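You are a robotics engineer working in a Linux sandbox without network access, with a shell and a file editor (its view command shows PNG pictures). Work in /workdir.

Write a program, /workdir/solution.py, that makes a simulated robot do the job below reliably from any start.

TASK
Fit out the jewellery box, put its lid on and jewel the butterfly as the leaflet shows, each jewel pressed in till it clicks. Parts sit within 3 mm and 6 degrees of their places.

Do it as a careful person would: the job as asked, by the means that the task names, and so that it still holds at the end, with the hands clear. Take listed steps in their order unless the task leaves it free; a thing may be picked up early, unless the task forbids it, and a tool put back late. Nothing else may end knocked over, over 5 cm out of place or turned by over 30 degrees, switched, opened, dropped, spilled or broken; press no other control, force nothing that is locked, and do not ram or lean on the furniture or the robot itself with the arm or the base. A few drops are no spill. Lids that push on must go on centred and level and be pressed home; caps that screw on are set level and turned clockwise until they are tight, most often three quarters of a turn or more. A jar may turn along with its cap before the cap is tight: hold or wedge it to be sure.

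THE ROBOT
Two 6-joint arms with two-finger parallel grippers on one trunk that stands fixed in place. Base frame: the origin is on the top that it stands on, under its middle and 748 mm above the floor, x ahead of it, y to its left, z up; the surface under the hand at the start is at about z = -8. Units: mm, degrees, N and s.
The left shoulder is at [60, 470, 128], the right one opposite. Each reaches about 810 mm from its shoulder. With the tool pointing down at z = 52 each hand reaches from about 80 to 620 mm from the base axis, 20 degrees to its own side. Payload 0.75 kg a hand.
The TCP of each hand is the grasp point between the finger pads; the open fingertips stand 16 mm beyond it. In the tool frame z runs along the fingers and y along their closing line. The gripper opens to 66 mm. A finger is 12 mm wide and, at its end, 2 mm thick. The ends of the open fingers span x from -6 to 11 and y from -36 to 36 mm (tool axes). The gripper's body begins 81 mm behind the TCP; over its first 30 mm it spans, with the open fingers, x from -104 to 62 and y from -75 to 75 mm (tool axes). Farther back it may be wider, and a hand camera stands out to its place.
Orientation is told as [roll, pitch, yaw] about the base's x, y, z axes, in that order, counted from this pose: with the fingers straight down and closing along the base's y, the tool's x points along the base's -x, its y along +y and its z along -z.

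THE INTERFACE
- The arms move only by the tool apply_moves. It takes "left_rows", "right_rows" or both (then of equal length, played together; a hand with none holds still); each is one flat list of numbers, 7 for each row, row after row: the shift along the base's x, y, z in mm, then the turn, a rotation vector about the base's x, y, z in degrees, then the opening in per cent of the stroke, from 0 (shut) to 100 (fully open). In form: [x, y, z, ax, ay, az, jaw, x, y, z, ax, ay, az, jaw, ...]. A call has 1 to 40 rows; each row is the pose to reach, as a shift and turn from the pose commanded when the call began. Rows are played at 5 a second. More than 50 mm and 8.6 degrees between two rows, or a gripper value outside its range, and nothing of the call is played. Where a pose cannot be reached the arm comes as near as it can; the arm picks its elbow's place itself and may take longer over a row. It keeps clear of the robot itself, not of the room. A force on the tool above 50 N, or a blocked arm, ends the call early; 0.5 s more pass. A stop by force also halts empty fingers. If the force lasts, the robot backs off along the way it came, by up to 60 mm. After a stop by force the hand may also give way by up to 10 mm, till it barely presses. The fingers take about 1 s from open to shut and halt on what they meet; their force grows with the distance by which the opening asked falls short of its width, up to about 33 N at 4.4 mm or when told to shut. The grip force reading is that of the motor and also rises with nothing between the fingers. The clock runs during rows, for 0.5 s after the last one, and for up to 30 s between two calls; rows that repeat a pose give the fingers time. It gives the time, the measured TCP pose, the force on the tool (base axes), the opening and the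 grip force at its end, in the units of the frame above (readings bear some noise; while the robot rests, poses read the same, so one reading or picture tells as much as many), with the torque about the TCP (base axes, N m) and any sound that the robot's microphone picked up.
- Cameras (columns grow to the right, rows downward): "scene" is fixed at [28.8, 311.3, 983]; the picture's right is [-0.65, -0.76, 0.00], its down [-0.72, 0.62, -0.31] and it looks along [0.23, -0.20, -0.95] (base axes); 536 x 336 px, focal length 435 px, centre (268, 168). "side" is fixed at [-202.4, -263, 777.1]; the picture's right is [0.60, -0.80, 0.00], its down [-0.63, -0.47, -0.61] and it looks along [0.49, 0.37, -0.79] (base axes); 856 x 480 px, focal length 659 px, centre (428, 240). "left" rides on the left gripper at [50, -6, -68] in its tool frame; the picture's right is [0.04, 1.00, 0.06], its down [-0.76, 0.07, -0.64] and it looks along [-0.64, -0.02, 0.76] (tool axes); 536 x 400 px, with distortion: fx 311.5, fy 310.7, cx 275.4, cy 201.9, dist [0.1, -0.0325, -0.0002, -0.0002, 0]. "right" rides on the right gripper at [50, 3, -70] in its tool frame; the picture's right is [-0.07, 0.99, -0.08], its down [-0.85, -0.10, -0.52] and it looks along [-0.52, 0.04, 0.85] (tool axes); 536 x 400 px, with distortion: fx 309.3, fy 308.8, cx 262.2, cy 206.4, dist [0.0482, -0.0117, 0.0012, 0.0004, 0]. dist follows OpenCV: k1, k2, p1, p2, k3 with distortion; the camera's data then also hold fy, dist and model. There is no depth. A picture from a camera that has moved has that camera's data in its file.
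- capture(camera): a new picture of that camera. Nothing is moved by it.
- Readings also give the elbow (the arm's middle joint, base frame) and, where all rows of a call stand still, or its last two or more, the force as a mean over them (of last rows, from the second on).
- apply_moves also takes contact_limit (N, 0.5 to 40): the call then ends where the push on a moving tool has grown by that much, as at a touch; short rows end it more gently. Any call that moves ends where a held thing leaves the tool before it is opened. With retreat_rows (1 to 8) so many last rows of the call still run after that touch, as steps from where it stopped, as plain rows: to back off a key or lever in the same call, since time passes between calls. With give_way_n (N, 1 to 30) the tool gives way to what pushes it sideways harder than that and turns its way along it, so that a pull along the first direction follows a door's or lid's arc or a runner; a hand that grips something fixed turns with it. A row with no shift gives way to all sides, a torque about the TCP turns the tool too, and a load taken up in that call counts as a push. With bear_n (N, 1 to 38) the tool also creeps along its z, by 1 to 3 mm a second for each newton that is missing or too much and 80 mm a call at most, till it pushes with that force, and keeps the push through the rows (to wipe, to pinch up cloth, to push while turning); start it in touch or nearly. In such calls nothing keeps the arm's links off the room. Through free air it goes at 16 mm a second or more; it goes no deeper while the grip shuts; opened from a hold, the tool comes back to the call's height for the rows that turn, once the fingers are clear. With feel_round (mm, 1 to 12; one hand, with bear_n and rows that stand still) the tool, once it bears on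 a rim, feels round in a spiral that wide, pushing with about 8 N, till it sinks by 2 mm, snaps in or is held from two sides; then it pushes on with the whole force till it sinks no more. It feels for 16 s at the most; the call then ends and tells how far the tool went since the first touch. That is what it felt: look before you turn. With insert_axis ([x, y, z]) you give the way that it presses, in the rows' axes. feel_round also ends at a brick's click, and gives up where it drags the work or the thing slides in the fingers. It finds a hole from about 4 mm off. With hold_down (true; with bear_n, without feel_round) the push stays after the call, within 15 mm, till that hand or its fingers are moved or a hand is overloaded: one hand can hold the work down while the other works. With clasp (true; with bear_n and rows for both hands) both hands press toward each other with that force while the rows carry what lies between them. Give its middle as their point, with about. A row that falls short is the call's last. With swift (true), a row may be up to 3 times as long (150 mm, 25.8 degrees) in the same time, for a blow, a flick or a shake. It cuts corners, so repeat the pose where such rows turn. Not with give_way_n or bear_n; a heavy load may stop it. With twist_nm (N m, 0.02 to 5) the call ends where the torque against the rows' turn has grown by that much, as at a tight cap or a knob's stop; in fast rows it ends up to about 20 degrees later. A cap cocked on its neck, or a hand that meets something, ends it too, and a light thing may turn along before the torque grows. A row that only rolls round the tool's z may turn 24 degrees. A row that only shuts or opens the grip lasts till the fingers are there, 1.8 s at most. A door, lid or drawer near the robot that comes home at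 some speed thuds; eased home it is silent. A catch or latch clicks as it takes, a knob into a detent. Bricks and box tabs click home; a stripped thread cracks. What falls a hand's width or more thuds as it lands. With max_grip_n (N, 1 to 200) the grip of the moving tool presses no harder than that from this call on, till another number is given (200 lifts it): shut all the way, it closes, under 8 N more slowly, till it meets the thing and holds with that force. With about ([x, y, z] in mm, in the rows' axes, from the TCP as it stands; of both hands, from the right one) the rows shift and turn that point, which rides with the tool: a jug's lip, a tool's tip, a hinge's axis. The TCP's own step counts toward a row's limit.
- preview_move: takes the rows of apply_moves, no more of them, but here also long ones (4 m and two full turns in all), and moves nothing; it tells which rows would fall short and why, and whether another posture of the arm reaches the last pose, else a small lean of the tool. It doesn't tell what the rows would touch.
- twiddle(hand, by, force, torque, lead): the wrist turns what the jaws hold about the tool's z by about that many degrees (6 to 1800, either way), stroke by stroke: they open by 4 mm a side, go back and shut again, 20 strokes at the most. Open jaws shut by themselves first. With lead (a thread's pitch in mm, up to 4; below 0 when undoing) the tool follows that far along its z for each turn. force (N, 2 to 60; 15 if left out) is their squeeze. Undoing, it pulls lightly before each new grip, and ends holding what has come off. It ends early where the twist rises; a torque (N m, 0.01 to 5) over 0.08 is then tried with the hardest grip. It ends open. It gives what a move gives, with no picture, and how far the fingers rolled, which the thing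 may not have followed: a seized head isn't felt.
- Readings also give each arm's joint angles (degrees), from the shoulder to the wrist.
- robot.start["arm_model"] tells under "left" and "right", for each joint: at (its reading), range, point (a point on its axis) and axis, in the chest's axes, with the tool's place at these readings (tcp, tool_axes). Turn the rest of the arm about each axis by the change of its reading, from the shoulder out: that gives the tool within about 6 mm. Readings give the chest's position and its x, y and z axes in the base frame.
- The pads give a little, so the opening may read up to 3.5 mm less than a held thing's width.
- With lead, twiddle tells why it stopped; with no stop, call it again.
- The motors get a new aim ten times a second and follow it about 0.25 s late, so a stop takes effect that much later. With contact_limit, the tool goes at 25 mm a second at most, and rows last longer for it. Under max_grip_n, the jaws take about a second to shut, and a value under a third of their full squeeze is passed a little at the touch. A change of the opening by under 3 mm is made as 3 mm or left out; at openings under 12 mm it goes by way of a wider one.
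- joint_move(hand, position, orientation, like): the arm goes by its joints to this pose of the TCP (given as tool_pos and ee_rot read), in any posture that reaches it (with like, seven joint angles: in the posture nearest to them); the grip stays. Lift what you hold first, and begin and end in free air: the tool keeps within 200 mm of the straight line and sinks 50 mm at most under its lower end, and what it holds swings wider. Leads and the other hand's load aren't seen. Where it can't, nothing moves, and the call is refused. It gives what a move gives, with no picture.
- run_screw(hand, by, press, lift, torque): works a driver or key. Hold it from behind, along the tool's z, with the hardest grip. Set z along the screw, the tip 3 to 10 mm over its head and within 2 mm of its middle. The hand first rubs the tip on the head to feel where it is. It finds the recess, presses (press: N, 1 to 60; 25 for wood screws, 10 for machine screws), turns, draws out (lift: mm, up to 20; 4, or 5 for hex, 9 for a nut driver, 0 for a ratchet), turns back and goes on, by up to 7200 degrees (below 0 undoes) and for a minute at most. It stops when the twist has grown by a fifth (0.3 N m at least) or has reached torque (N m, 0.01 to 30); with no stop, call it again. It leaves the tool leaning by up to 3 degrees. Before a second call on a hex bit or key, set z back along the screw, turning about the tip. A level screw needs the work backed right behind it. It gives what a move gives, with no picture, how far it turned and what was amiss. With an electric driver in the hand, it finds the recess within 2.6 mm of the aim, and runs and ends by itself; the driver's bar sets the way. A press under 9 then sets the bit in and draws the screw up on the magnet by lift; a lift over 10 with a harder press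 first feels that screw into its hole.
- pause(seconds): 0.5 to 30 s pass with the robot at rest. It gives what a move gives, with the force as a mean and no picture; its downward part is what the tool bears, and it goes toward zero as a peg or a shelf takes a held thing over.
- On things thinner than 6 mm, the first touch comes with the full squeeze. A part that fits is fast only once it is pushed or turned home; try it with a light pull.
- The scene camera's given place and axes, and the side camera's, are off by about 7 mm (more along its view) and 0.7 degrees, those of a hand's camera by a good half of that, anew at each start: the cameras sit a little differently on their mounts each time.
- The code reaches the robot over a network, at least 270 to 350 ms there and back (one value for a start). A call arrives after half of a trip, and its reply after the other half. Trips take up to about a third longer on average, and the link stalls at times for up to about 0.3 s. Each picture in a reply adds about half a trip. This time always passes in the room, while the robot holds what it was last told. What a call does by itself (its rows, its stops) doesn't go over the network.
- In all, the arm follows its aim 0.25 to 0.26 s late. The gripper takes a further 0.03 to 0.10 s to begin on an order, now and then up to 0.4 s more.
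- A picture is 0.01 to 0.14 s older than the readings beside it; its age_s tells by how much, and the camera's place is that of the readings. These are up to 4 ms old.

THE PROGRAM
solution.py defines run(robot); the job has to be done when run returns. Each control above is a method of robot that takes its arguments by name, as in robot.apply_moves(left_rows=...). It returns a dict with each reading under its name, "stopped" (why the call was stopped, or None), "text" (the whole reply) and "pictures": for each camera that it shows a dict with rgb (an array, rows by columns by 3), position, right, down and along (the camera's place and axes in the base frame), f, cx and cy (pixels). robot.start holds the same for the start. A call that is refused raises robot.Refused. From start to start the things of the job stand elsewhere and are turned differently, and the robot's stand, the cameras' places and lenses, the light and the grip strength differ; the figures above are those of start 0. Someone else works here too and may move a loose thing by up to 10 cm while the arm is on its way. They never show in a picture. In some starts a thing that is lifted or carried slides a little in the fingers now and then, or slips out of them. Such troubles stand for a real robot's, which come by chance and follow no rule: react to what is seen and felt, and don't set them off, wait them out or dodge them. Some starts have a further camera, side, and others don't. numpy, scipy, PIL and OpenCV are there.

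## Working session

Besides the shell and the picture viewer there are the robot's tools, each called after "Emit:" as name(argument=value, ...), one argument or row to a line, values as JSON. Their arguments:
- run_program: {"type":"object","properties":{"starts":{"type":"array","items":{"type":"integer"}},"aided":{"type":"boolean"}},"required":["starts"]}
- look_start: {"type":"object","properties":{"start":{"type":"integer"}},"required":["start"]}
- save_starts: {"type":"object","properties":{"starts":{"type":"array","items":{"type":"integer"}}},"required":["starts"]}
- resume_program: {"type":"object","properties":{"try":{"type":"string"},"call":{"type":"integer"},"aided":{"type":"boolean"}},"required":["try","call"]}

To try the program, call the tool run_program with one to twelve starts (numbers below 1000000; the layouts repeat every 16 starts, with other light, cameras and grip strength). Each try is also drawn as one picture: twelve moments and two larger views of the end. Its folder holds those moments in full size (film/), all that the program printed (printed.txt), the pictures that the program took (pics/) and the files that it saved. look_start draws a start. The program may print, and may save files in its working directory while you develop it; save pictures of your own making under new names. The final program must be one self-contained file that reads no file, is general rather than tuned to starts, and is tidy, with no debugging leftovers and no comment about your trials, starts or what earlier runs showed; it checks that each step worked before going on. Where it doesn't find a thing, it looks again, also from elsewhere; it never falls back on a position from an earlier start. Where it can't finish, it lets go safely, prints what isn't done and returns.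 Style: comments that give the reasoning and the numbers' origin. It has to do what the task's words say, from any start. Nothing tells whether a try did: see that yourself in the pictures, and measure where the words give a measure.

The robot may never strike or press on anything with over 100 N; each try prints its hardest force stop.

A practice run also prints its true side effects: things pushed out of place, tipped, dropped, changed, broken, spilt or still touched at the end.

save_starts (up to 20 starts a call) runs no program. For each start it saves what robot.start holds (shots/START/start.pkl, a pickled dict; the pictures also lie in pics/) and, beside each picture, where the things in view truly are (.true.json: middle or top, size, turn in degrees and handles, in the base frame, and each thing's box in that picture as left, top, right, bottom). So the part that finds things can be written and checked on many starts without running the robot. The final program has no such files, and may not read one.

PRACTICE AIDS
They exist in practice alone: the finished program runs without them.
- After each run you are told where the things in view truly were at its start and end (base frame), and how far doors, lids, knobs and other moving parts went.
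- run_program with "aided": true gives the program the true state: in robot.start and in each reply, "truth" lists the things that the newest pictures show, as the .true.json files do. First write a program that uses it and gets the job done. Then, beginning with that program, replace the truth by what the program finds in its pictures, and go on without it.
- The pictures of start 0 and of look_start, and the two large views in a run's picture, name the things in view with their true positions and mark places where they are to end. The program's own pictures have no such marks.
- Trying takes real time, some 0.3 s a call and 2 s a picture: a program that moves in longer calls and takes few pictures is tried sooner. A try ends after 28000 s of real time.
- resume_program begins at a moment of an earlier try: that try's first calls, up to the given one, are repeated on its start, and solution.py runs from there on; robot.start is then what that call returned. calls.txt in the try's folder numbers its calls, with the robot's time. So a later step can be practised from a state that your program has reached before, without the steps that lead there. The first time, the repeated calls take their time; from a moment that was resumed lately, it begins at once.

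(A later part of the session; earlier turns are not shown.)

Emit:
run_program(
  starts=[404,405,406,407,408,409,410,411,412,413,414,415],
)

```text
start 404: the program ran to its end; ended at 1875 s after 868 calls; force stops 0; side effects: none; picture: runs/044_start404/film.png
truly, at the start (base frame, mm): walnut jewellery box middle [271.0, 318.0, 18.0], turned 177.0 degrees; butterfly lid middle [224.0, 609.0, 12.0], turned 105.0 degrees; long divider middle [311.0, 49.0, 19.0], turned 91.0 degrees; short divider middle [340.0, 91.0, 19.0], turned 91.0 degrees; short divider middle [370.0, 92.0, 19.0], turned 91.0 degrees; purple ring pad middle [407.0, -46.0, 15.0], turned -8.0 degrees; large teal jewel middle [202.0, 181.0, 4.0], turned 103.0 degrees; large teal jewel middle [354.0, 182.0, 4.0], turned -94.0 degrees; small pink jewel middle [223.0, 48.0, 8.0], turned -60.0 degrees; small pink jewel middle [298.0, 177.0, 3.0], turned -121.0 degrees; small blue jewel middle [222.0, 90.0, 8.0], turned -28.0 degrees; small blue jewel middle [224.0, 6.0, 8.0], turned 80.0 degrees; large purple jewel middle [224.0, -36.0, 9.0], turned -120.0 degrees; large purple jewel middle [264.0, 90.0, 9.0], turned -134.0 degrees; small teal jewel middle [266.0, -36.0, 8.0], turned 27.0 degrees; small teal jewel middle [266.0, 6.0, 8.0], turned -106.0 degrees
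truly, at the end (base frame, mm): walnut jewellery box middle [273.0, 315.0, 18.0], turned 178.0 degrees; butterfly lid middle [273.0, 316.0, 56.0], turned 178.0 degrees; long divider middle [273.0, 315.0, 17.0], turned 178.0 degrees; short divider middle [244.0, 317.0, 17.0], turned 88.0 degrees; short divider middle [302.0, 315.0, 17.0], turned 88.0 degrees; purple ring pad middle [275.0, 345.0, 19.0], turned 0.0 degrees; large teal jewel middle [333.0, 275.0, 58.0], turned -4.0 degrees; large teal jewel middle [210.0, 280.0, 58.0], turned 67.0 degrees; small pink jewel middle [302.0, 294.0, 57.0], turned -17.0 degrees; small pink jewel middle [242.0, 297.0, 57.0], turned 131.0 degrees; small blue jewel middle [331.0, 303.0, 57.0], turned -2.0 degrees; small blue jewel middle [215.0, 308.0, 57.0], turned -30.0 degrees; large purple jewel middle [325.0, 347.0, 58.0], turned -34.0 degrees; large purple jewel middle [225.0, 352.0, 58.0], turned 102.0 degrees; small teal jewel middle [300.0, 330.0, 57.0], turned 83.0 degrees; small teal jewel middle [248.0, 333.0, 57.0], turned 130.0 degrees
All parts are fitted.

start 405: the program ran to its end; ended at 1905 s after 823 calls; force stops 0; side effects: none; picture: runs/044_start405/film.png
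truly, at the start (base frame, mm): walnut jewellery box middle [219.0, 3.0, 16.0], turned 91.0 degrees; butterfly lid middle [222.0, 268.0, 10.0], turned -76.0 degrees; long divider middle [295.0, -300.0, 16.0], turned 85.0 degrees; short divider middle [328.0, -260.0, 16.0], turned 85.0 degrees; short divider middle [348.0, -263.0, 16.0], turned 86.0 degrees; purple ring pad middle [344.0, -388.0, 18.0], turned 41.0 degrees; large teal jewel middle [211.0, -176.0, 1.0], turned 92.0 degrees; large teal jewel middle [249.0, -296.0, 7.0], turned -151.0 degrees; small pink jewel middle [203.0, -334.0, 6.0], turned 103.0 degrees; small pink jewel middle [293.0, -156.0, 1.0], turned -77.0 degrees; small blue jewel middle [207.0, -292.0, 6.0], turned 124.0 degrees; small blue jewel middle [242.0, -379.0, 6.0], turned -168.0 degrees; large purple jewel middle [200.0, -376.0, 7.0], turned 13.0 degrees; large purple jewel middle [252.0, -254.0, 7.0], turned 44.0 degrees; small teal jewel middle [211.0, -250.0, 6.0], turned 167.0 degrees; small teal jewel middle [245.0, -337.0, 6.0], turned 80.0 degrees
truly, at the end (base frame, mm): walnut jewellery box middle [219.0, 3.0, 16.0], turned 91.0 degrees; butterfly lid middle [220.0, 4.0, 54.0], turned 91.0 degrees; long divider middle [219.0, 3.0, 15.0], turned -89.0 degrees; short divider middle [220.0, -26.0, 15.0], turned -178.0 degrees; short divider middle [219.0, 32.0, 15.0], turned 1.0 degrees; purple ring pad middle [250.0, 5.0, 17.0], turned 91.0 degrees; large teal jewel middle [184.0, -59.0, 56.0], turned -132.0 degrees; large teal jewel middle [181.0, 65.0, 56.0], turned 0.0 degrees; small pink jewel middle [199.0, 33.0, 55.0], turned 164.0 degrees; small pink jewel middle [201.0, -27.0, 55.0], turned 179.0 degrees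; small blue jewel middle [209.0, 62.0, 55.0], turned 65.0 degrees; small blue jewel middle [212.0, -54.0, 55.0], turned 89.0 degrees; large purple jewel middle [255.0, -45.0, 56.0], turned -75.0 degrees; large purple jewel middle [253.0, 55.0, 56.0], turned -74.0 degrees; small teal jewel middle [236.0, 30.0, 55.0], turned 97.0 degrees; small teal jewel middle [237.0, -22.0, 55.0], turned -172.0 degrees
All parts are fitted.

start 406: the program ran to its end; ended at 1930 s after 821 calls; force stops 0; side effects: none; picture: runs/044_start406/film.png
truly, at the start (base frame, mm): walnut jewellery box middle [309.0, 168.0, 20.0], turned 152.0 degrees; butterfly lid middle [287.0, 452.0, 13.0], turned -54.0 degrees; long divider middle [309.0, -76.0, 20.0], turned 87.0 degrees; short divider middle [341.0, -36.0, 20.0], turned 87.0 degrees; short divider middle [371.0, -38.0, 20.0], turned 87.0 degrees; purple ring pad middle [357.0, -196.0, 18.0], turned -38.0 degrees; large teal jewel middle [265.0, -32.0, 10.0], turned 88.0 degrees; large teal jewel middle [263.0, -74.0, 10.0], turned 115.0 degrees; small pink jewel middle [261.0, -116.0, 10.0], turned -97.0 degrees; small pink jewel middle [290.0, 55.0, 4.0], turned -116.0 degrees; small blue jewel middle [223.0, -30.0, 10.0], turned -132.0 degrees; small blue jewel middle [263.0, -184.0, 3.0], turned -78.0 degrees; large purple jewel middle [205.0, -183.0, 4.0], turned -161.0 degrees; large purple jewel middle [226.0, 12.0, 10.0], turned -141.0 degrees; small teal jewel middle [219.0, -113.0, 10.0], turned 147.0 degrees; small teal jewel middle [397.0, 52.0, 4.0], turned -180.0 degrees
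truly, at the end (base frame, mm): walnut jewellery box middle [311.0, 166.0, 20.0], turned 152.0 degrees; butterfly lid middle [311.0, 165.0, 57.0], turned 152.0 degrees; long divider middle [311.0, 166.0, 19.0], turned 152.0 degrees; short divider middle [286.0, 179.0, 19.0], turned 61.0 degrees; short divider middle [336.0, 152.0, 19.0], turned -118.0 degrees; purple ring pad middle [323.0, 191.0, 20.0], turned 152.0 degrees; large teal jewel middle [239.0, 161.0, 59.0], turned -120.0 degrees; large teal jewel middle [348.0, 102.0, 59.0], turned -33.0 degrees; small pink jewel middle [328.0, 133.0, 59.0], turned 114.0 degrees; small pink jewel middle [275.0, 162.0, 59.0], turned -175.0 degrees; small blue jewel middle [256.0, 184.0, 59.0], turned -10.0 degrees; small blue jewel middle [358.0, 129.0, 59.0], turned 46.0 degrees; large purple jewel middle [371.0, 171.0, 59.0], turned 107.0 degrees; large purple jewel middle [284.0, 219.0, 59.0], turned -95.0 degrees; small teal jewel middle [296.0, 192.0, 59.0], turned 164.0 degrees; small teal jewel middle [342.0, 167.0, 59.0], turned 1.0 degrees
All parts are fitted.

start 407: the program ran to its end; ended at 1998 s after 863 calls; force stops 0; side effects: none; picture: runs/044_start407/film.png
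truly, at the start (base frame, mm): walnut jewellery box middle [297.0, 223.0, 20.0], turned 91.0 degrees; butterfly lid middle [263.0, 436.0, 13.0], turned -168.0 degrees; long divider middle [274.0, -89.0, 20.0], turned 95.0 degrees; short divider middle [300.0, -44.0, 20.0], turned 95.0 degrees; short divider middle [330.0, -42.0, 20.0], turned 95.0 degrees; purple ring pad middle [352.0, -182.0, 21.0], turned 48.0 degrees; large teal jewel middle [193.0, -180.0, 10.0], turned -32.0 degrees; large teal jewel middle [228.0, -93.0, 10.0], turned -164.0 degrees; small pink jewel middle [186.0, -97.0, 10.0], turned -144.0 degrees; small pink jewel middle [309.0, 54.0, 4.0], turned -131.0 degrees; small blue jewel middle [203.0, 45.0, 4.0], turned 141.0 degrees; small blue jewel middle [231.0, -135.0, 10.0], turned -140.0 degrees; large purple jewel middle [178.0, -13.0, 10.0], turned 166.0 degrees; large purple jewel middle [163.0, 37.0, 5.0], turned -177.0 degrees; small teal jewel middle [190.0, -139.0, 10.0], turned -64.0 degrees; small teal jewel middle [235.0, -177.0, 10.0], turned 41.0 degrees
truly, at the end (base frame, mm): walnut jewellery box middle [298.0, 223.0, 20.0], turned 91.0 degrees; butterfly lid middle [298.0, 223.0, 57.0], turned 90.0 degrees; long divider middle [298.0, 223.0, 19.0], turned -89.0 degrees; short divider middle [298.0, 194.0, 19.0], turned 1.0 degrees; short divider middle [298.0, 252.0, 19.0], turned 1.0 degrees; purple ring pad middle [325.0, 224.0, 20.0], turned 89.0 degrees; large teal jewel middle [260.0, 160.0, 59.0], turned -32.0 degrees; large teal jewel middle [260.0, 284.0, 59.0], turned -134.0 degrees; small pink jewel middle [278.0, 252.0, 59.0], turned 36.0 degrees; small pink jewel middle [278.0, 192.0, 59.0], turned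 124.0 degrees; small blue jewel middle [288.0, 280.0, 59.0], turned -173.0 degrees; small blue jewel middle [288.0, 164.0, 59.0], turned -95.0 degrees; large purple jewel middle [332.0, 173.0, 59.0], turned 106.0 degrees; large purple jewel middle [332.0, 273.0, 59.0], turned -147.0 degrees; small teal jewel middle [314.0, 197.0, 59.0], turned 85.0 degrees; small teal jewel middle [314.0, 249.0, 59.0], turned -169.0 degrees
All parts are fitted.

start 408: the program ran to its end; ended at 2188 s after 946 calls; force stops 0; side effects: none; picture: runs/044_start408/film.png
truly, at the start (base frame, mm): walnut jewellery box middle [293.0, 136.0, 16.0], turned 95.0 degrees; butterfly lid middle [279.0, 439.0, 10.0], turned -77.0 degrees; long divider middle [326.0, -104.0, 16.0], turned 96.0 degrees; short divider middle [362.0, -71.0, 16.0], turned -95.0 degrees; short divider middle [391.0, -64.0, 16.0], turned 95.0 degrees; purple ring pad middle [397.0, -164.0, 18.0], turned -9.0 degrees; large teal jewel middle [230.0, -30.0, 7.0], turned 169.0 degrees; large teal jewel middle [276.0, -67.0, 7.0], turned 133.0 degrees; small pink jewel middle [238.0, -113.0, 6.0], turned -169.0 degrees; small pink jewel middle [203.0, 16.0, 1.0], turned 82.0 degrees; small blue jewel middle [243.0, -155.0, 6.0], turned 28.0 degrees; small blue jewel middle [285.0, -151.0, 6.0], turned -47.0 degrees; large purple jewel middle [247.0, -197.0, 7.0], turned 107.0 degrees; large purple jewel middle [280.0, -109.0, 7.0], turned 62.0 degrees; small teal jewel middle [289.0, -192.0, 6.0], turned -16.0 degrees; small teal jewel middle [234.0, -71.0, 6.0], turned -156.0 degrees
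truly, at the end (base frame, mm): walnut jewellery box middle [292.0, 132.0, 16.0], turned 95.0 degrees; butterfly lid middle [293.0, 131.0, 54.0], turned 95.0 degrees; long divider middle [291.0, 132.0, 15.0], turned 95.0 degrees; short divider middle [289.0, 160.0, 15.0], turned 5.0 degrees; short divider middle [295.0, 102.0, 15.0], turned -175.0 degrees; purple ring pad middle [321.0, 133.0, 17.0], turned -80.0 degrees; large teal jewel middle [260.0, 66.0, 56.0], turned 23.0 degrees; large teal jewel middle [249.0, 189.0, 56.0], turned -161.0 degrees; small pink jewel middle [275.0, 99.0, 55.0], turned -57.0 degrees; small pink jewel middle [270.0, 159.0, 55.0], turned 162.0 degrees; small blue jewel middle [278.0, 188.0, 55.0], turned -131.0 degrees; small blue jewel middle [288.0, 72.0, 55.0], turned 34.0 degrees; large purple jewel middle [331.0, 84.0, 56.0], turned 37.0 degrees; large purple jewel middle [322.0, 184.0, 56.0], turned 37.0 degrees; small teal jewel middle [311.0, 106.0, 55.0], turned 80.0 degrees; small teal jewel middle [306.0, 158.0, 55.0], turned -76.0 degrees
All parts are fitted.

start 409: the program ran to its end; ended at 2612 s after 1191 calls; force stops 0; side effects: none; picture: runs/044_start409/film.png
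truly, at the start (base frame, mm): walnut jewellery box middle [348.0, 143.0, 18.0], turned -179.0 degrees; butterfly lid middle [345.0, 354.0, 11.0], turned 56.0 degrees; long divider middle [332.0, -59.0, 18.0], turned 86.0 degrees; short divider middle [365.0, -19.0, 18.0], turned 86.0 degrees; short divider middle [407.0, -16.0, 18.0], turned 85.0 degrees; purple ring pad middle [374.0, -128.0, 20.0], turned 63.0 degrees; large teal jewel middle [289.0, -14.0, 9.0], turned 126.0 degrees; large teal jewel middle [286.0, -56.0, 9.0], turned 59.0 degrees; small pink jewel middle [205.0, -116.0, 2.0], turned -82.0 degrees; small pink jewel middle [284.0, -98.0, 8.0], turned 144.0 degrees; small blue jewel middle [244.0, -53.0, 8.0], turned 3.0 degrees; small blue jewel middle [343.0, -194.0, 3.0], turned -178.0 degrees; large purple jewel middle [239.0, -137.0, 9.0], turned 164.0 degrees; large purple jewel middle [250.0, 31.0, 9.0], turned -175.0 degrees; small teal jewel middle [292.0, 28.0, 8.0], turned 17.0 degrees; small teal jewel middle [247.0, -11.0, 8.0], turned -35.0 degrees
truly, at the end (base frame, mm): walnut jewellery box middle [351.0, 141.0, 18.0], turned -179.0 degrees; butterfly lid middle [352.0, 140.0, 55.0], turned -179.0 degrees; long divider middle [351.0, 140.0, 17.0], turned -179.0 degrees; short divider middle [322.0, 140.0, 17.0], turned 92.0 degrees; short divider middle [380.0, 142.0, 17.0], turned -88.0 degrees; purple ring pad middle [351.0, 170.0, 18.0], turned -176.0 degrees; large teal jewel middle [415.0, 104.0, 58.0], turned 83.0 degrees; large teal jewel middle [291.0, 100.0, 58.0], turned 73.0 degrees; small pink jewel middle [382.0, 121.0, 57.0], turned -3.0 degrees; small pink jewel middle [322.0, 119.0, 57.0], turned -142.0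 degrees; small blue jewel middle [410.0, 131.0, 57.0], turned -175.0 degrees; small blue jewel middle [294.0, 129.0, 57.0], turned -29.0 degrees; large purple jewel middle [401.0, 175.0, 58.0], turned -178.0 degrees; large purple jewel middle [301.0, 173.0, 58.0], turned -171.0 degrees; small teal jewel middle [325.0, 155.0, 57.0], turned -147.0 degrees; small teal jewel middle [377.0, 157.0, 57.0], turned 160.0 degrees
All parts are fitted.

start 410: the program ran to its end; ended at 2015 s after 878 calls; force stops 0; side effects: none; picture: runs/044_start410/film.png
truly, at the start (base frame, mm): walnut jewellery box middle [213.0, 184.0, 24.0], turned -85.0 degrees; butterfly lid middle [285.0, 423.0, 18.0], turned -106.0 degrees; long divider middle [294.0, -85.0, 24.0], turned 86.0 degrees; short divider middle [326.0, -44.0, 24.0], turned 88.0 degrees; short divider middle [356.0, -45.0, 24.0], turned 88.0 degrees; purple ring pad middle [332.0, -142.0, 26.0], turned -178.0 degrees; large teal jewel middle [167.0, 32.0, 10.0], turned -16.0 degrees; large teal jewel middle [296.0, 49.0, 10.0], turned -174.0 degrees; small pink jewel middle [282.0, -194.0, 8.0], turned -146.0 degrees; small pink jewel middle [250.0, 39.0, 9.0], turned -36.0 degrees; small blue jewel middle [247.0, -125.0, 14.0], turned -124.0 degrees; small blue jewel middle [206.0, -81.0, 14.0], turned -5.0 degrees; large purple jewel middle [203.0, -165.0, 15.0], turned 110.0 degrees; large purple jewel middle [250.0, -41.0, 15.0], turned 21.0 degrees; small teal jewel middle [208.0, -39.0, 14.0], turned 71.0 degrees; small teal jewel middle [245.0, -167.0, 14.0], turned -23.0 degrees
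truly, at the end (base frame, mm): walnut jewellery box middle [213.0, 182.0, 24.0], turned -84.0 degrees; butterfly lid middle [213.0, 181.0, 62.0], turned -85.0 degrees; long divider middle [213.0, 182.0, 23.0], turned -85.0 degrees; short divider middle [216.0, 153.0, 23.0], turned -174.0 degrees; short divider middle [210.0, 210.0, 23.0], turned -174.0 degrees; purple ring pad middle [186.0, 179.0, 25.0], turned 96.0 degrees; large teal jewel middle [245.0, 247.0, 64.0], turned 109.0 degrees; large teal jewel middle [257.0, 123.0, 64.0], turned -169.0 degrees; small pink jewel middle [230.0, 213.0, 63.0], turned 107.0 degrees; small pink jewel middle [236.0, 153.0, 63.0], turned 178.0 degrees; small blue jewel middle [218.0, 240.0, 63.0], turned -59.0 degrees; small blue jewel middle [229.0, 125.0, 63.0], turned -150.0 degrees; large purple jewel middle [175.0, 228.0, 64.0], turned -125.0 degrees; large purple jewel middle [184.0, 128.0, 64.0], turned 25.0 degrees; small teal jewel middle [200.0, 154.0, 63.0], turned 105.0 degrees; small teal jewel middle [195.0, 206.0, 63.0], turned 72.0 degrees
All parts are fitted.

start 411: the program ran to its end; ended at 2050 s after 838 calls; force stops 0; side effects: none; picture: runs/044_start411/film.png
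truly, at the start (base frame, mm): walnut jewellery box middle [350.0, 194.0, 23.0], turned -16.0 degrees; butterfly lid middle [277.0, 440.0, 17.0], turned 79.0 degrees; long divider middle [328.0, -57.0, 24.0], turned 88.0 degrees; short divider middle [361.0, -17.0, 24.0], turned 86.0 degrees; short divider middle [391.0, -19.0, 24.0], turned 86.0 degrees; purple ring pad middle [370.0, -126.0, 25.0], turned 166.0 degrees; large teal jewel middle [285.0, -12.0, 14.0], turned 66.0 degrees; large teal jewel middle [282.0, -54.0, 14.0], turned -82.0 degrees; small pink jewel middle [238.0, -94.0, 13.0], turned -73.0 degrees; small pink jewel middle [374.0, 73.0, 8.0], turned -131.0 degrees; small blue jewel middle [243.0, -10.0, 13.0], turned -13.0 degrees; small blue jewel middle [277.0, -138.0, 13.0], turned 98.0 degrees; large purple jewel middle [235.0, -135.0, 14.0], turned -158.0 degrees; large purple jewel middle [246.0, 32.0, 14.0], turned -60.0 degrees; small teal jewel middle [279.0, -96.0, 13.0], turned 105.0 degrees; small teal jewel middle [240.0, -52.0, 13.0], turned -87.0 degrees
truly, at the end (base frame, mm): walnut jewellery box middle [356.0, 187.0, 23.0], turned -16.0 degrees; butterfly lid middle [356.0, 186.0, 61.0], turned -16.0 degrees; long divider middle [356.0, 187.0, 22.0], turned -16.0 degrees; short divider middle [328.0, 195.0, 22.0], turned -106.0 degrees; short divider middle [384.0, 179.0, 22.0], turned -106.0 degrees; purple ring pad middle [349.0, 161.0, 24.0], turned -16.0 degrees; large teal jewel middle [426.0, 206.0, 63.0], turned -54.0 degrees; large teal jewel middle [307.0, 239.0, 63.0], turned -126.0 degrees; small pink jewel middle [391.0, 197.0, 62.0], turned 167.0 degrees; small pink jewel middle [333.0, 213.0, 62.0],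 turned -42.0 degrees; small blue jewel middle [415.0, 180.0, 62.0], turned 3.0 degrees; small blue jewel middle [303.0, 211.0, 62.0], turned 157.0 degrees; large purple jewel middle [395.0, 140.0, 63.0], turned -143.0 degrees; large purple jewel middle [299.0, 167.0, 63.0], turned -30.0 degrees; small teal jewel middle [327.0, 178.0, 62.0], turned 148.0 degrees; small teal jewel middle [377.0, 164.0, 62.0], turned 94.0 degrees
All parts are fitted.

start 412: the program ran to its end; ended at 1902 s after 803 calls; force stops 0; side effects: none; picture: runs/044_start412/film.png
truly, at the start (base frame, mm): walnut jewellery box middle [266.0, 6.0, 17.0], turned 172.0 degrees; butterfly lid middle [245.0, 264.0, 11.0], turned 120.0 degrees; long divider middle [331.0, -241.0, 17.0], turned 91.0 degrees; short divider middle [360.0, -198.0, 17.0], turned 91.0 degrees; short divider middle [401.0, -206.0, 17.0], turned 90.0 degrees; purple ring pad middle [379.0, -306.0, 19.0], turned 18.0 degrees; large teal jewel middle [241.0, -159.0, 8.0], turned -161.0 degrees; large teal jewel middle [246.0, -327.0, 8.0], turned -145.0 degrees; small pink jewel middle [245.0, -285.0, 7.0], turned -70.0 degrees; small pink jewel middle [283.0, -158.0, 7.0], turned 36.0 degrees; small blue jewel middle [220.0, -114.0, 2.0], turned -27.0 degrees; small blue jewel middle [300.0, -353.0, 2.0], turned -14.0 degrees; large purple jewel middle [285.0, -242.0, 8.0], turned 58.0 degrees; large purple jewel middle [275.0, -114.0, 3.0], turned -162.0 degrees; small teal jewel middle [287.0, -284.0, 7.0], turned 168.0 degrees; small teal jewel middle [390.0, -110.0, 2.0], turned 115.0 degrees
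truly, at the end (base frame, mm): walnut jewellery box middle [266.0, 5.0, 17.0], turned 171.0 degrees; butterfly lid middle [267.0, 6.0, 55.0], turned 171.0 degrees; long divider middle [266.0, 5.0, 16.0], turned 171.0 degrees; short divider middle [238.0, 10.0, 16.0], turned 81.0 degrees; short divider middle [295.0, 1.0, 16.0], turned -99.0 degrees; purple ring pad middle [269.0, 33.0, 18.0], turned 170.0 degrees; large teal jewel middle [323.0, -41.0, 57.0], turned 27.0 degrees; large teal jewel middle [200.0, -22.0, 57.0], turned -48.0 degrees; small pink jewel middle [234.0, -9.0, 56.0], turned -2.0 degrees; small pink jewel middle [294.0, -18.0, 56.0], turned -107.0 degrees; small blue jewel middle [208.0, 5.0, 56.0], turned 70.0 degrees; small blue jewel middle [323.0, -13.0, 56.0], turned 53.0 degrees; large purple jewel middle [322.0, 32.0, 57.0], turned -26.0 degrees; large purple jewel middle [223.0, 47.0, 57.0], turned 25.0 degrees; small teal jewel middle [244.0, 26.0, 56.0], turned -142.0 degrees; small teal jewel middle [295.0, 18.0, 56.0], turned -33.0 degrees
All parts are fitted.

start 413: the program ran to its end; ended at 2339 s after 961 calls; force stops 0; side effects: none; picture: runs/044_start413/film.png
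truly, at the start (base frame, mm): walnut jewellery box middle [263.0, 137.0, 21.0], turned 44.0 degrees; butterfly lid middle [284.0, 441.0, 15.0], turned -148.0 degrees; long divider middle [342.0, -87.0, 22.0], turned 93.0 degrees; short divider middle [370.0, -44.0, 22.0], turned 93.0 degrees; short divider middle [400.0, -42.0, 22.0], turned -87.0 degrees; purple ring pad middle [431.0, -198.0, 18.0], turned -40.0 degrees; large teal jewel middle [250.0, -7.0, 12.0], turned -103.0 degrees; large teal jewel middle [258.0, -175.0, 12.0], turned 58.0 degrees; small pink jewel middle [254.0, -91.0, 11.0], turned 5.0 degrees; small pink jewel middle [298.0, -131.0, 11.0], turned 100.0 degrees; small blue jewel middle [292.0, -5.0, 11.0], turned -87.0 degrees; small blue jewel middle [326.0, -208.0, 6.0], turned -53.0 degrees; large purple jewel middle [296.0, -89.0, 12.0], turned -51.0 degrees; large purple jewel middle [294.0, -47.0, 12.0], turned 5.0 degrees; small teal jewel middle [252.0, -49.0, 11.0], turned -44.0 degrees; small teal jewel middle [256.0, -133.0, 11.0], turned -161.0 degrees
truly, at the end (base frame, mm): walnut jewellery box middle [262.0, 139.0, 21.0], turned 44.0 degrees; butterfly lid middle [262.0, 139.0, 59.0], turned 44.0 degrees; long divider middle [262.0, 139.0, 20.0], turned 43.0 degrees; short divider middle [283.0, 158.0, 20.0], turned 134.0 degrees; short divider middle [241.0, 118.0, 20.0], turned -46.0 degrees; purple ring pad middle [281.0, 118.0, 22.0], turned -137.0 degrees; large teal jewel middle [281.0, 210.0, 61.0], turned 105.0 degrees; large teal jewel middle [191.0, 124.0, 61.0], turned 57.0 degrees; small pink jewel middle [270.0, 174.0, 60.0], turned -58.0 degrees; small pink jewel middle [227.0, 133.0, 60.0], turned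 114.0 degrees; small blue jewel middle [214.0, 106.0, 60.0], turned -74.0 degrees; small blue jewel middle [297.0, 186.0, 60.0], turned -99.0 degrees; large purple jewel middle [250.0, 80.0, 61.0], turned 36.0 degrees; large purple jewel middle [322.0, 149.0, 61.0], turned -132.0 degrees; small teal jewel middle [292.0, 146.0, 60.0], turned 165.0 degrees; small teal jewel middle [255.0, 110.0, 60.0], turned -133.0 degrees
the ring pad is no longer where it was; looking again
All parts are fitted.

start 414: the program ran to its end; ended at 1917 s after 859 calls; force stops 0; side effects: none; picture: runs/044_start414/film.png
truly, at the start (base frame, mm): walnut jewellery box middle [274.0, 239.0, 22.0], turned -85.0 degrees; butterfly lid middle [312.0, 539.0, 15.0], turned -177.0 degrees; long divider middle [289.0, -22.0, 22.0], turned 84.0 degrees; short divider middle [334.0, 8.0, 22.0], turned 86.0 degrees; short divider middle [353.0, 13.0, 22.0], turned 84.0 degrees; purple ring pad middle [348.0, -122.0, 23.0], turned -148.0 degrees; large teal jewel middle [210.0, 70.0, 12.0], turned -63.0 degrees; large teal jewel middle [243.0, -18.0, 12.0], turned -89.0 degrees; small pink jewel middle [202.0, -13.0, 12.0], turned -6.0 degrees; small pink jewel middle [263.0, 110.0, 7.0], turned -6.0 degrees; small blue jewel middle [239.0, -59.0, 12.0], turned 144.0 degrees; small blue jewel middle [294.0, -146.0, 7.0], turned 112.0 degrees; large purple jewel middle [203.0, -124.0, 7.0], turned -109.0 degrees; large purple jewel middle [248.0, 24.0, 12.0], turned -11.0 degrees; small teal jewel middle [197.0, -55.0, 12.0], turned -147.0 degrees; small teal jewel middle [206.0, 28.0, 12.0], turned 38.0 degrees
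truly, at the end (base frame, mm): walnut jewellery box middle [275.0, 237.0, 22.0], turned -84.0 degrees; butterfly lid middle [276.0, 236.0, 59.0], turned -84.0 degrees; long divider middle [275.0, 237.0, 21.0], turned -84.0 degrees; short divider middle [278.0, 208.0, 21.0], turned 6.0 degrees; short divider middle [272.0, 265.0, 21.0], turned -174.0 degrees; purple ring pad middle [245.0, 234.0, 22.0], turned 95.0 degrees; large teal jewel middle [320.0, 178.0, 61.0], turned -162.0 degrees; large teal jewel middle [307.0, 302.0, 61.0], turned -112.0 degrees; small pink jewel middle [293.0, 268.0, 61.0], turned -147.0 degrees; small pink jewel middle [299.0, 208.0, 61.0], turned 30.0 degrees; small blue jewel middle [292.0, 179.0, 61.0], turned 15.0 degrees; small blue jewel middle [280.0, 295.0, 61.0], turned 112.0 degrees; large purple jewel middle [237.0, 282.0, 61.0], turned 15.0 degrees; large purple jewel middle [247.0, 183.0, 61.0], turned 176.0 degrees; small teal jewel middle [262.0, 209.0, 61.0], turned 69.0 degrees; small teal jewel middle [257.0, 260.0, 61.0], turned -107.0 degrees
All parts are fitted.

start 415: the program ran to its end; ended at 2156 s after 904 calls; force stops 0; side effects: none; picture: runs/044_start415/film.png
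truly, at the start (base frame, mm): walnut jewellery box middle [304.0, 167.0, 18.0], turned 105.0 degrees; butterfly lid middle [268.0, 462.0, 11.0], turned -2.0 degrees; long divider middle [293.0, -92.0, 18.0], turned 84.0 degrees; short divider middle [335.0, -53.0, 18.0], turned 87.0 degrees; short divider middle [365.0, -55.0, 18.0], turned 87.0 degrees; purple ring pad middle [370.0, -183.0, 20.0], turned -25.0 degrees; large teal jewel middle [259.0, -49.0, 9.0], turned -104.0 degrees; large teal jewel middle [257.0, -91.0, 9.0], turned -28.0 degrees; small pink jewel middle [254.0, -133.0, 8.0], turned 37.0 degrees; small pink jewel middle [273.0, 35.0, 3.0], turned -41.0 degrees; small blue jewel middle [203.0, 39.0, 3.0], turned 115.0 degrees; small blue jewel middle [213.0, -130.0, 8.0], turned 95.0 degrees; large purple jewel middle [220.0, -5.0, 9.0], turned 165.0 degrees; large purple jewel middle [210.0, -172.0, 9.0], turned -159.0 degrees; small teal jewel middle [252.0, -175.0, 8.0], turned 55.0 degrees; small teal jewel middle [215.0, -88.0, 8.0], turned 123.0 degrees
truly, at the end (base frame, mm): walnut jewellery box middle [304.0, 164.0, 18.0], turned 105.0 degrees; butterfly lid middle [304.0, 164.0, 55.0], turned 105.0 degrees; long divider middle [304.0, 164.0, 17.0], turned 105.0 degrees; short divider middle [312.0, 136.0, 17.0], turned -165.0 degrees; short divider middle [297.0, 193.0, 17.0], turned 15.0 degrees; purple ring pad middle [332.0, 170.0, 18.0], turned -72.0 degrees; large teal jewel middle [251.0, 213.0, 58.0], turned 166.0 degrees; large teal jewel middle [284.0, 94.0, 58.0], turned 108.0 degrees; small pink jewel middle [293.0, 129.0, 57.0], turned -158.0 degrees; small pink jewel middle [277.0, 187.0, 57.0], turned 125.0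 degrees; small blue jewel middle [279.0, 217.0, 57.0], turned 55.0 degrees; small blue jewel middle [310.0, 105.0, 57.0], turned -84.0 degrees; large purple jewel middle [324.0, 221.0, 58.0], turned -29.0 degrees; large purple jewel middle [350.0, 124.0, 58.0], turned 157.0 degrees; small teal jewel middle [327.0, 143.0, 57.0], turned -20.0 degrees; small teal jewel middle [313.0, 193.0, 57.0], turned 153.0 degrees
All parts are fitted.
```

```bash
cd /workdir && cmp solution.py final_v3.py && echo same && wc -l solution.py && ls runs | tail -14 && ls runs/044_start413 && cat judge.py | head -80
```

```text
same
2148 solution.py
043_start301
043_start303
044_start404
044_start405
044_start406
044_start407
044_start408
044_start409
044_start410
044_start411
044_start412
044_start413
044_start414
044_start415
calls.txt
film
film.png
pics
printed.txt
solution.py
import sys, numpy as np
# per line: start | box x y z yaw | lid | long | short | short | pad | 10 jewels x y z (LT LT P P B B LP LP ST ST)
H=[(62,38),(30,20),(58,10),(50,-34),(26,-16)]
def loc(p,f):
    a=np.radians(f[3]); d=np.array(p[:3],float)-f[:3]; return np.array([d[0]*np.cos(a)+d[1]*np.sin(a),-d[0]*np.sin(a)+d[1]*np.cos(a),d[2]])
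w=lambda a,m:(a+m/2)%m-m/2
for l in open(sys.argv[1]):
    v=np.array(l.split(),float); s=int(v[0]); box,lid,lo,s1,s2,pad=v[1:25].reshape(6,4); J=v[25:].reshape(10,3)
    o=[]
    for n,p,t,yaw,m in (('lid',lid,(0,0,37.5),0,360),('long',lo,(0,0,-1),0,180),('s',s1,(28.7,0,-1),90,180),('s',s2,(28.7,0,-1),90,180),('pad',pad,(0,-29,.5),0,180)):
        q=loc(p,box)
        if n=='s': q[0]=abs(q[0])
        o.append('%s %.1f/%+.1f/%d'%(n,np.hypot(*(q-t)[:2]),(q-t)[2],abs(w(p[3]-box[3]-yaw,m))))
    q=np.array([loc(j,lid) for j in J]); sides=(q[::2,0]*q[1::2,0]<0).all(); q[:,0]=abs(q[:,0])
    print(s,' '.join(o),'jewels max %.1f z %s'%(np.hypot(*(q[:,:2]-np.repeat(H,2,0)).T).max(),''.join('%d'%z for z in q[:,2])),sides)
```

```bash
cd /workdir && for d in runs/044_*; do echo "== $d"; cat $d/printed.txt | tail -5; tail -1 $d/calls.txt | cut -c1-150; done; head -3 end039.txt
```

```text
== runs/044_start404
All parts are fitted.
868 1874.4 s apply_moves
== runs/044_start405
All parts are fitted.
823 1904.9 s apply_moves
== runs/044_start406
All parts are fitted.
821 1930.3 s apply_moves
== runs/044_start407
All parts are fitted.
863 1998.2 s apply_moves
== runs/044_start408
All parts are fitted.
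946 2188.2 s apply_moves
== runs/044_start409
All parts are fitted.
1191 2612.2 s apply_moves
== runs/044_start410
All parts are fitted.
878 2015.0 s apply_moves
== runs/044_start411
All parts are fitted.
838 2049.6 s apply_moves
== runs/044_start412
All parts are fitted.
803 1901.9 s apply_moves
== runs/044_start413
the ring pad is no longer where it was; looking again
All parts are fitted.
961 2338.4 s apply_moves
== runs/044_start414
All parts are fitted.
859 1916.7 s apply_moves
== runs/044_start415
All parts are fitted.
904 2155.9 s apply_moves
256 338 183 17 -143 339 182 54 -143 338 183 16 -143 315 165 16 127 362 200 16 128 321 206 17 -144 313 115 56 411 190 56 375 185 56 327 148 56 299 139 56 391 210 56 278 179 56 358 240 56 350 211 56 308 179 56
257 312 173 23 176 313 173 60 176 312 173 22 176 283 175 22 -94 341 171 22 -94 313 202 23 1 372 130 62 248 139 62 341 150 62 281 155 62 370 159 62 254 167 62 365 203 62 265 210 62 288 191 62 340 187 62
258 284 237 23 -175 284 238 61 -175 284 237 22 -175 313 239 22 95 256 234 22 95 283 264 24 5 349 206 63 226 194 63 316 221 62 256 215 62 227 222 62 343 233 62 331 276 63 231 267 63 309 256 62 257 251 62
```

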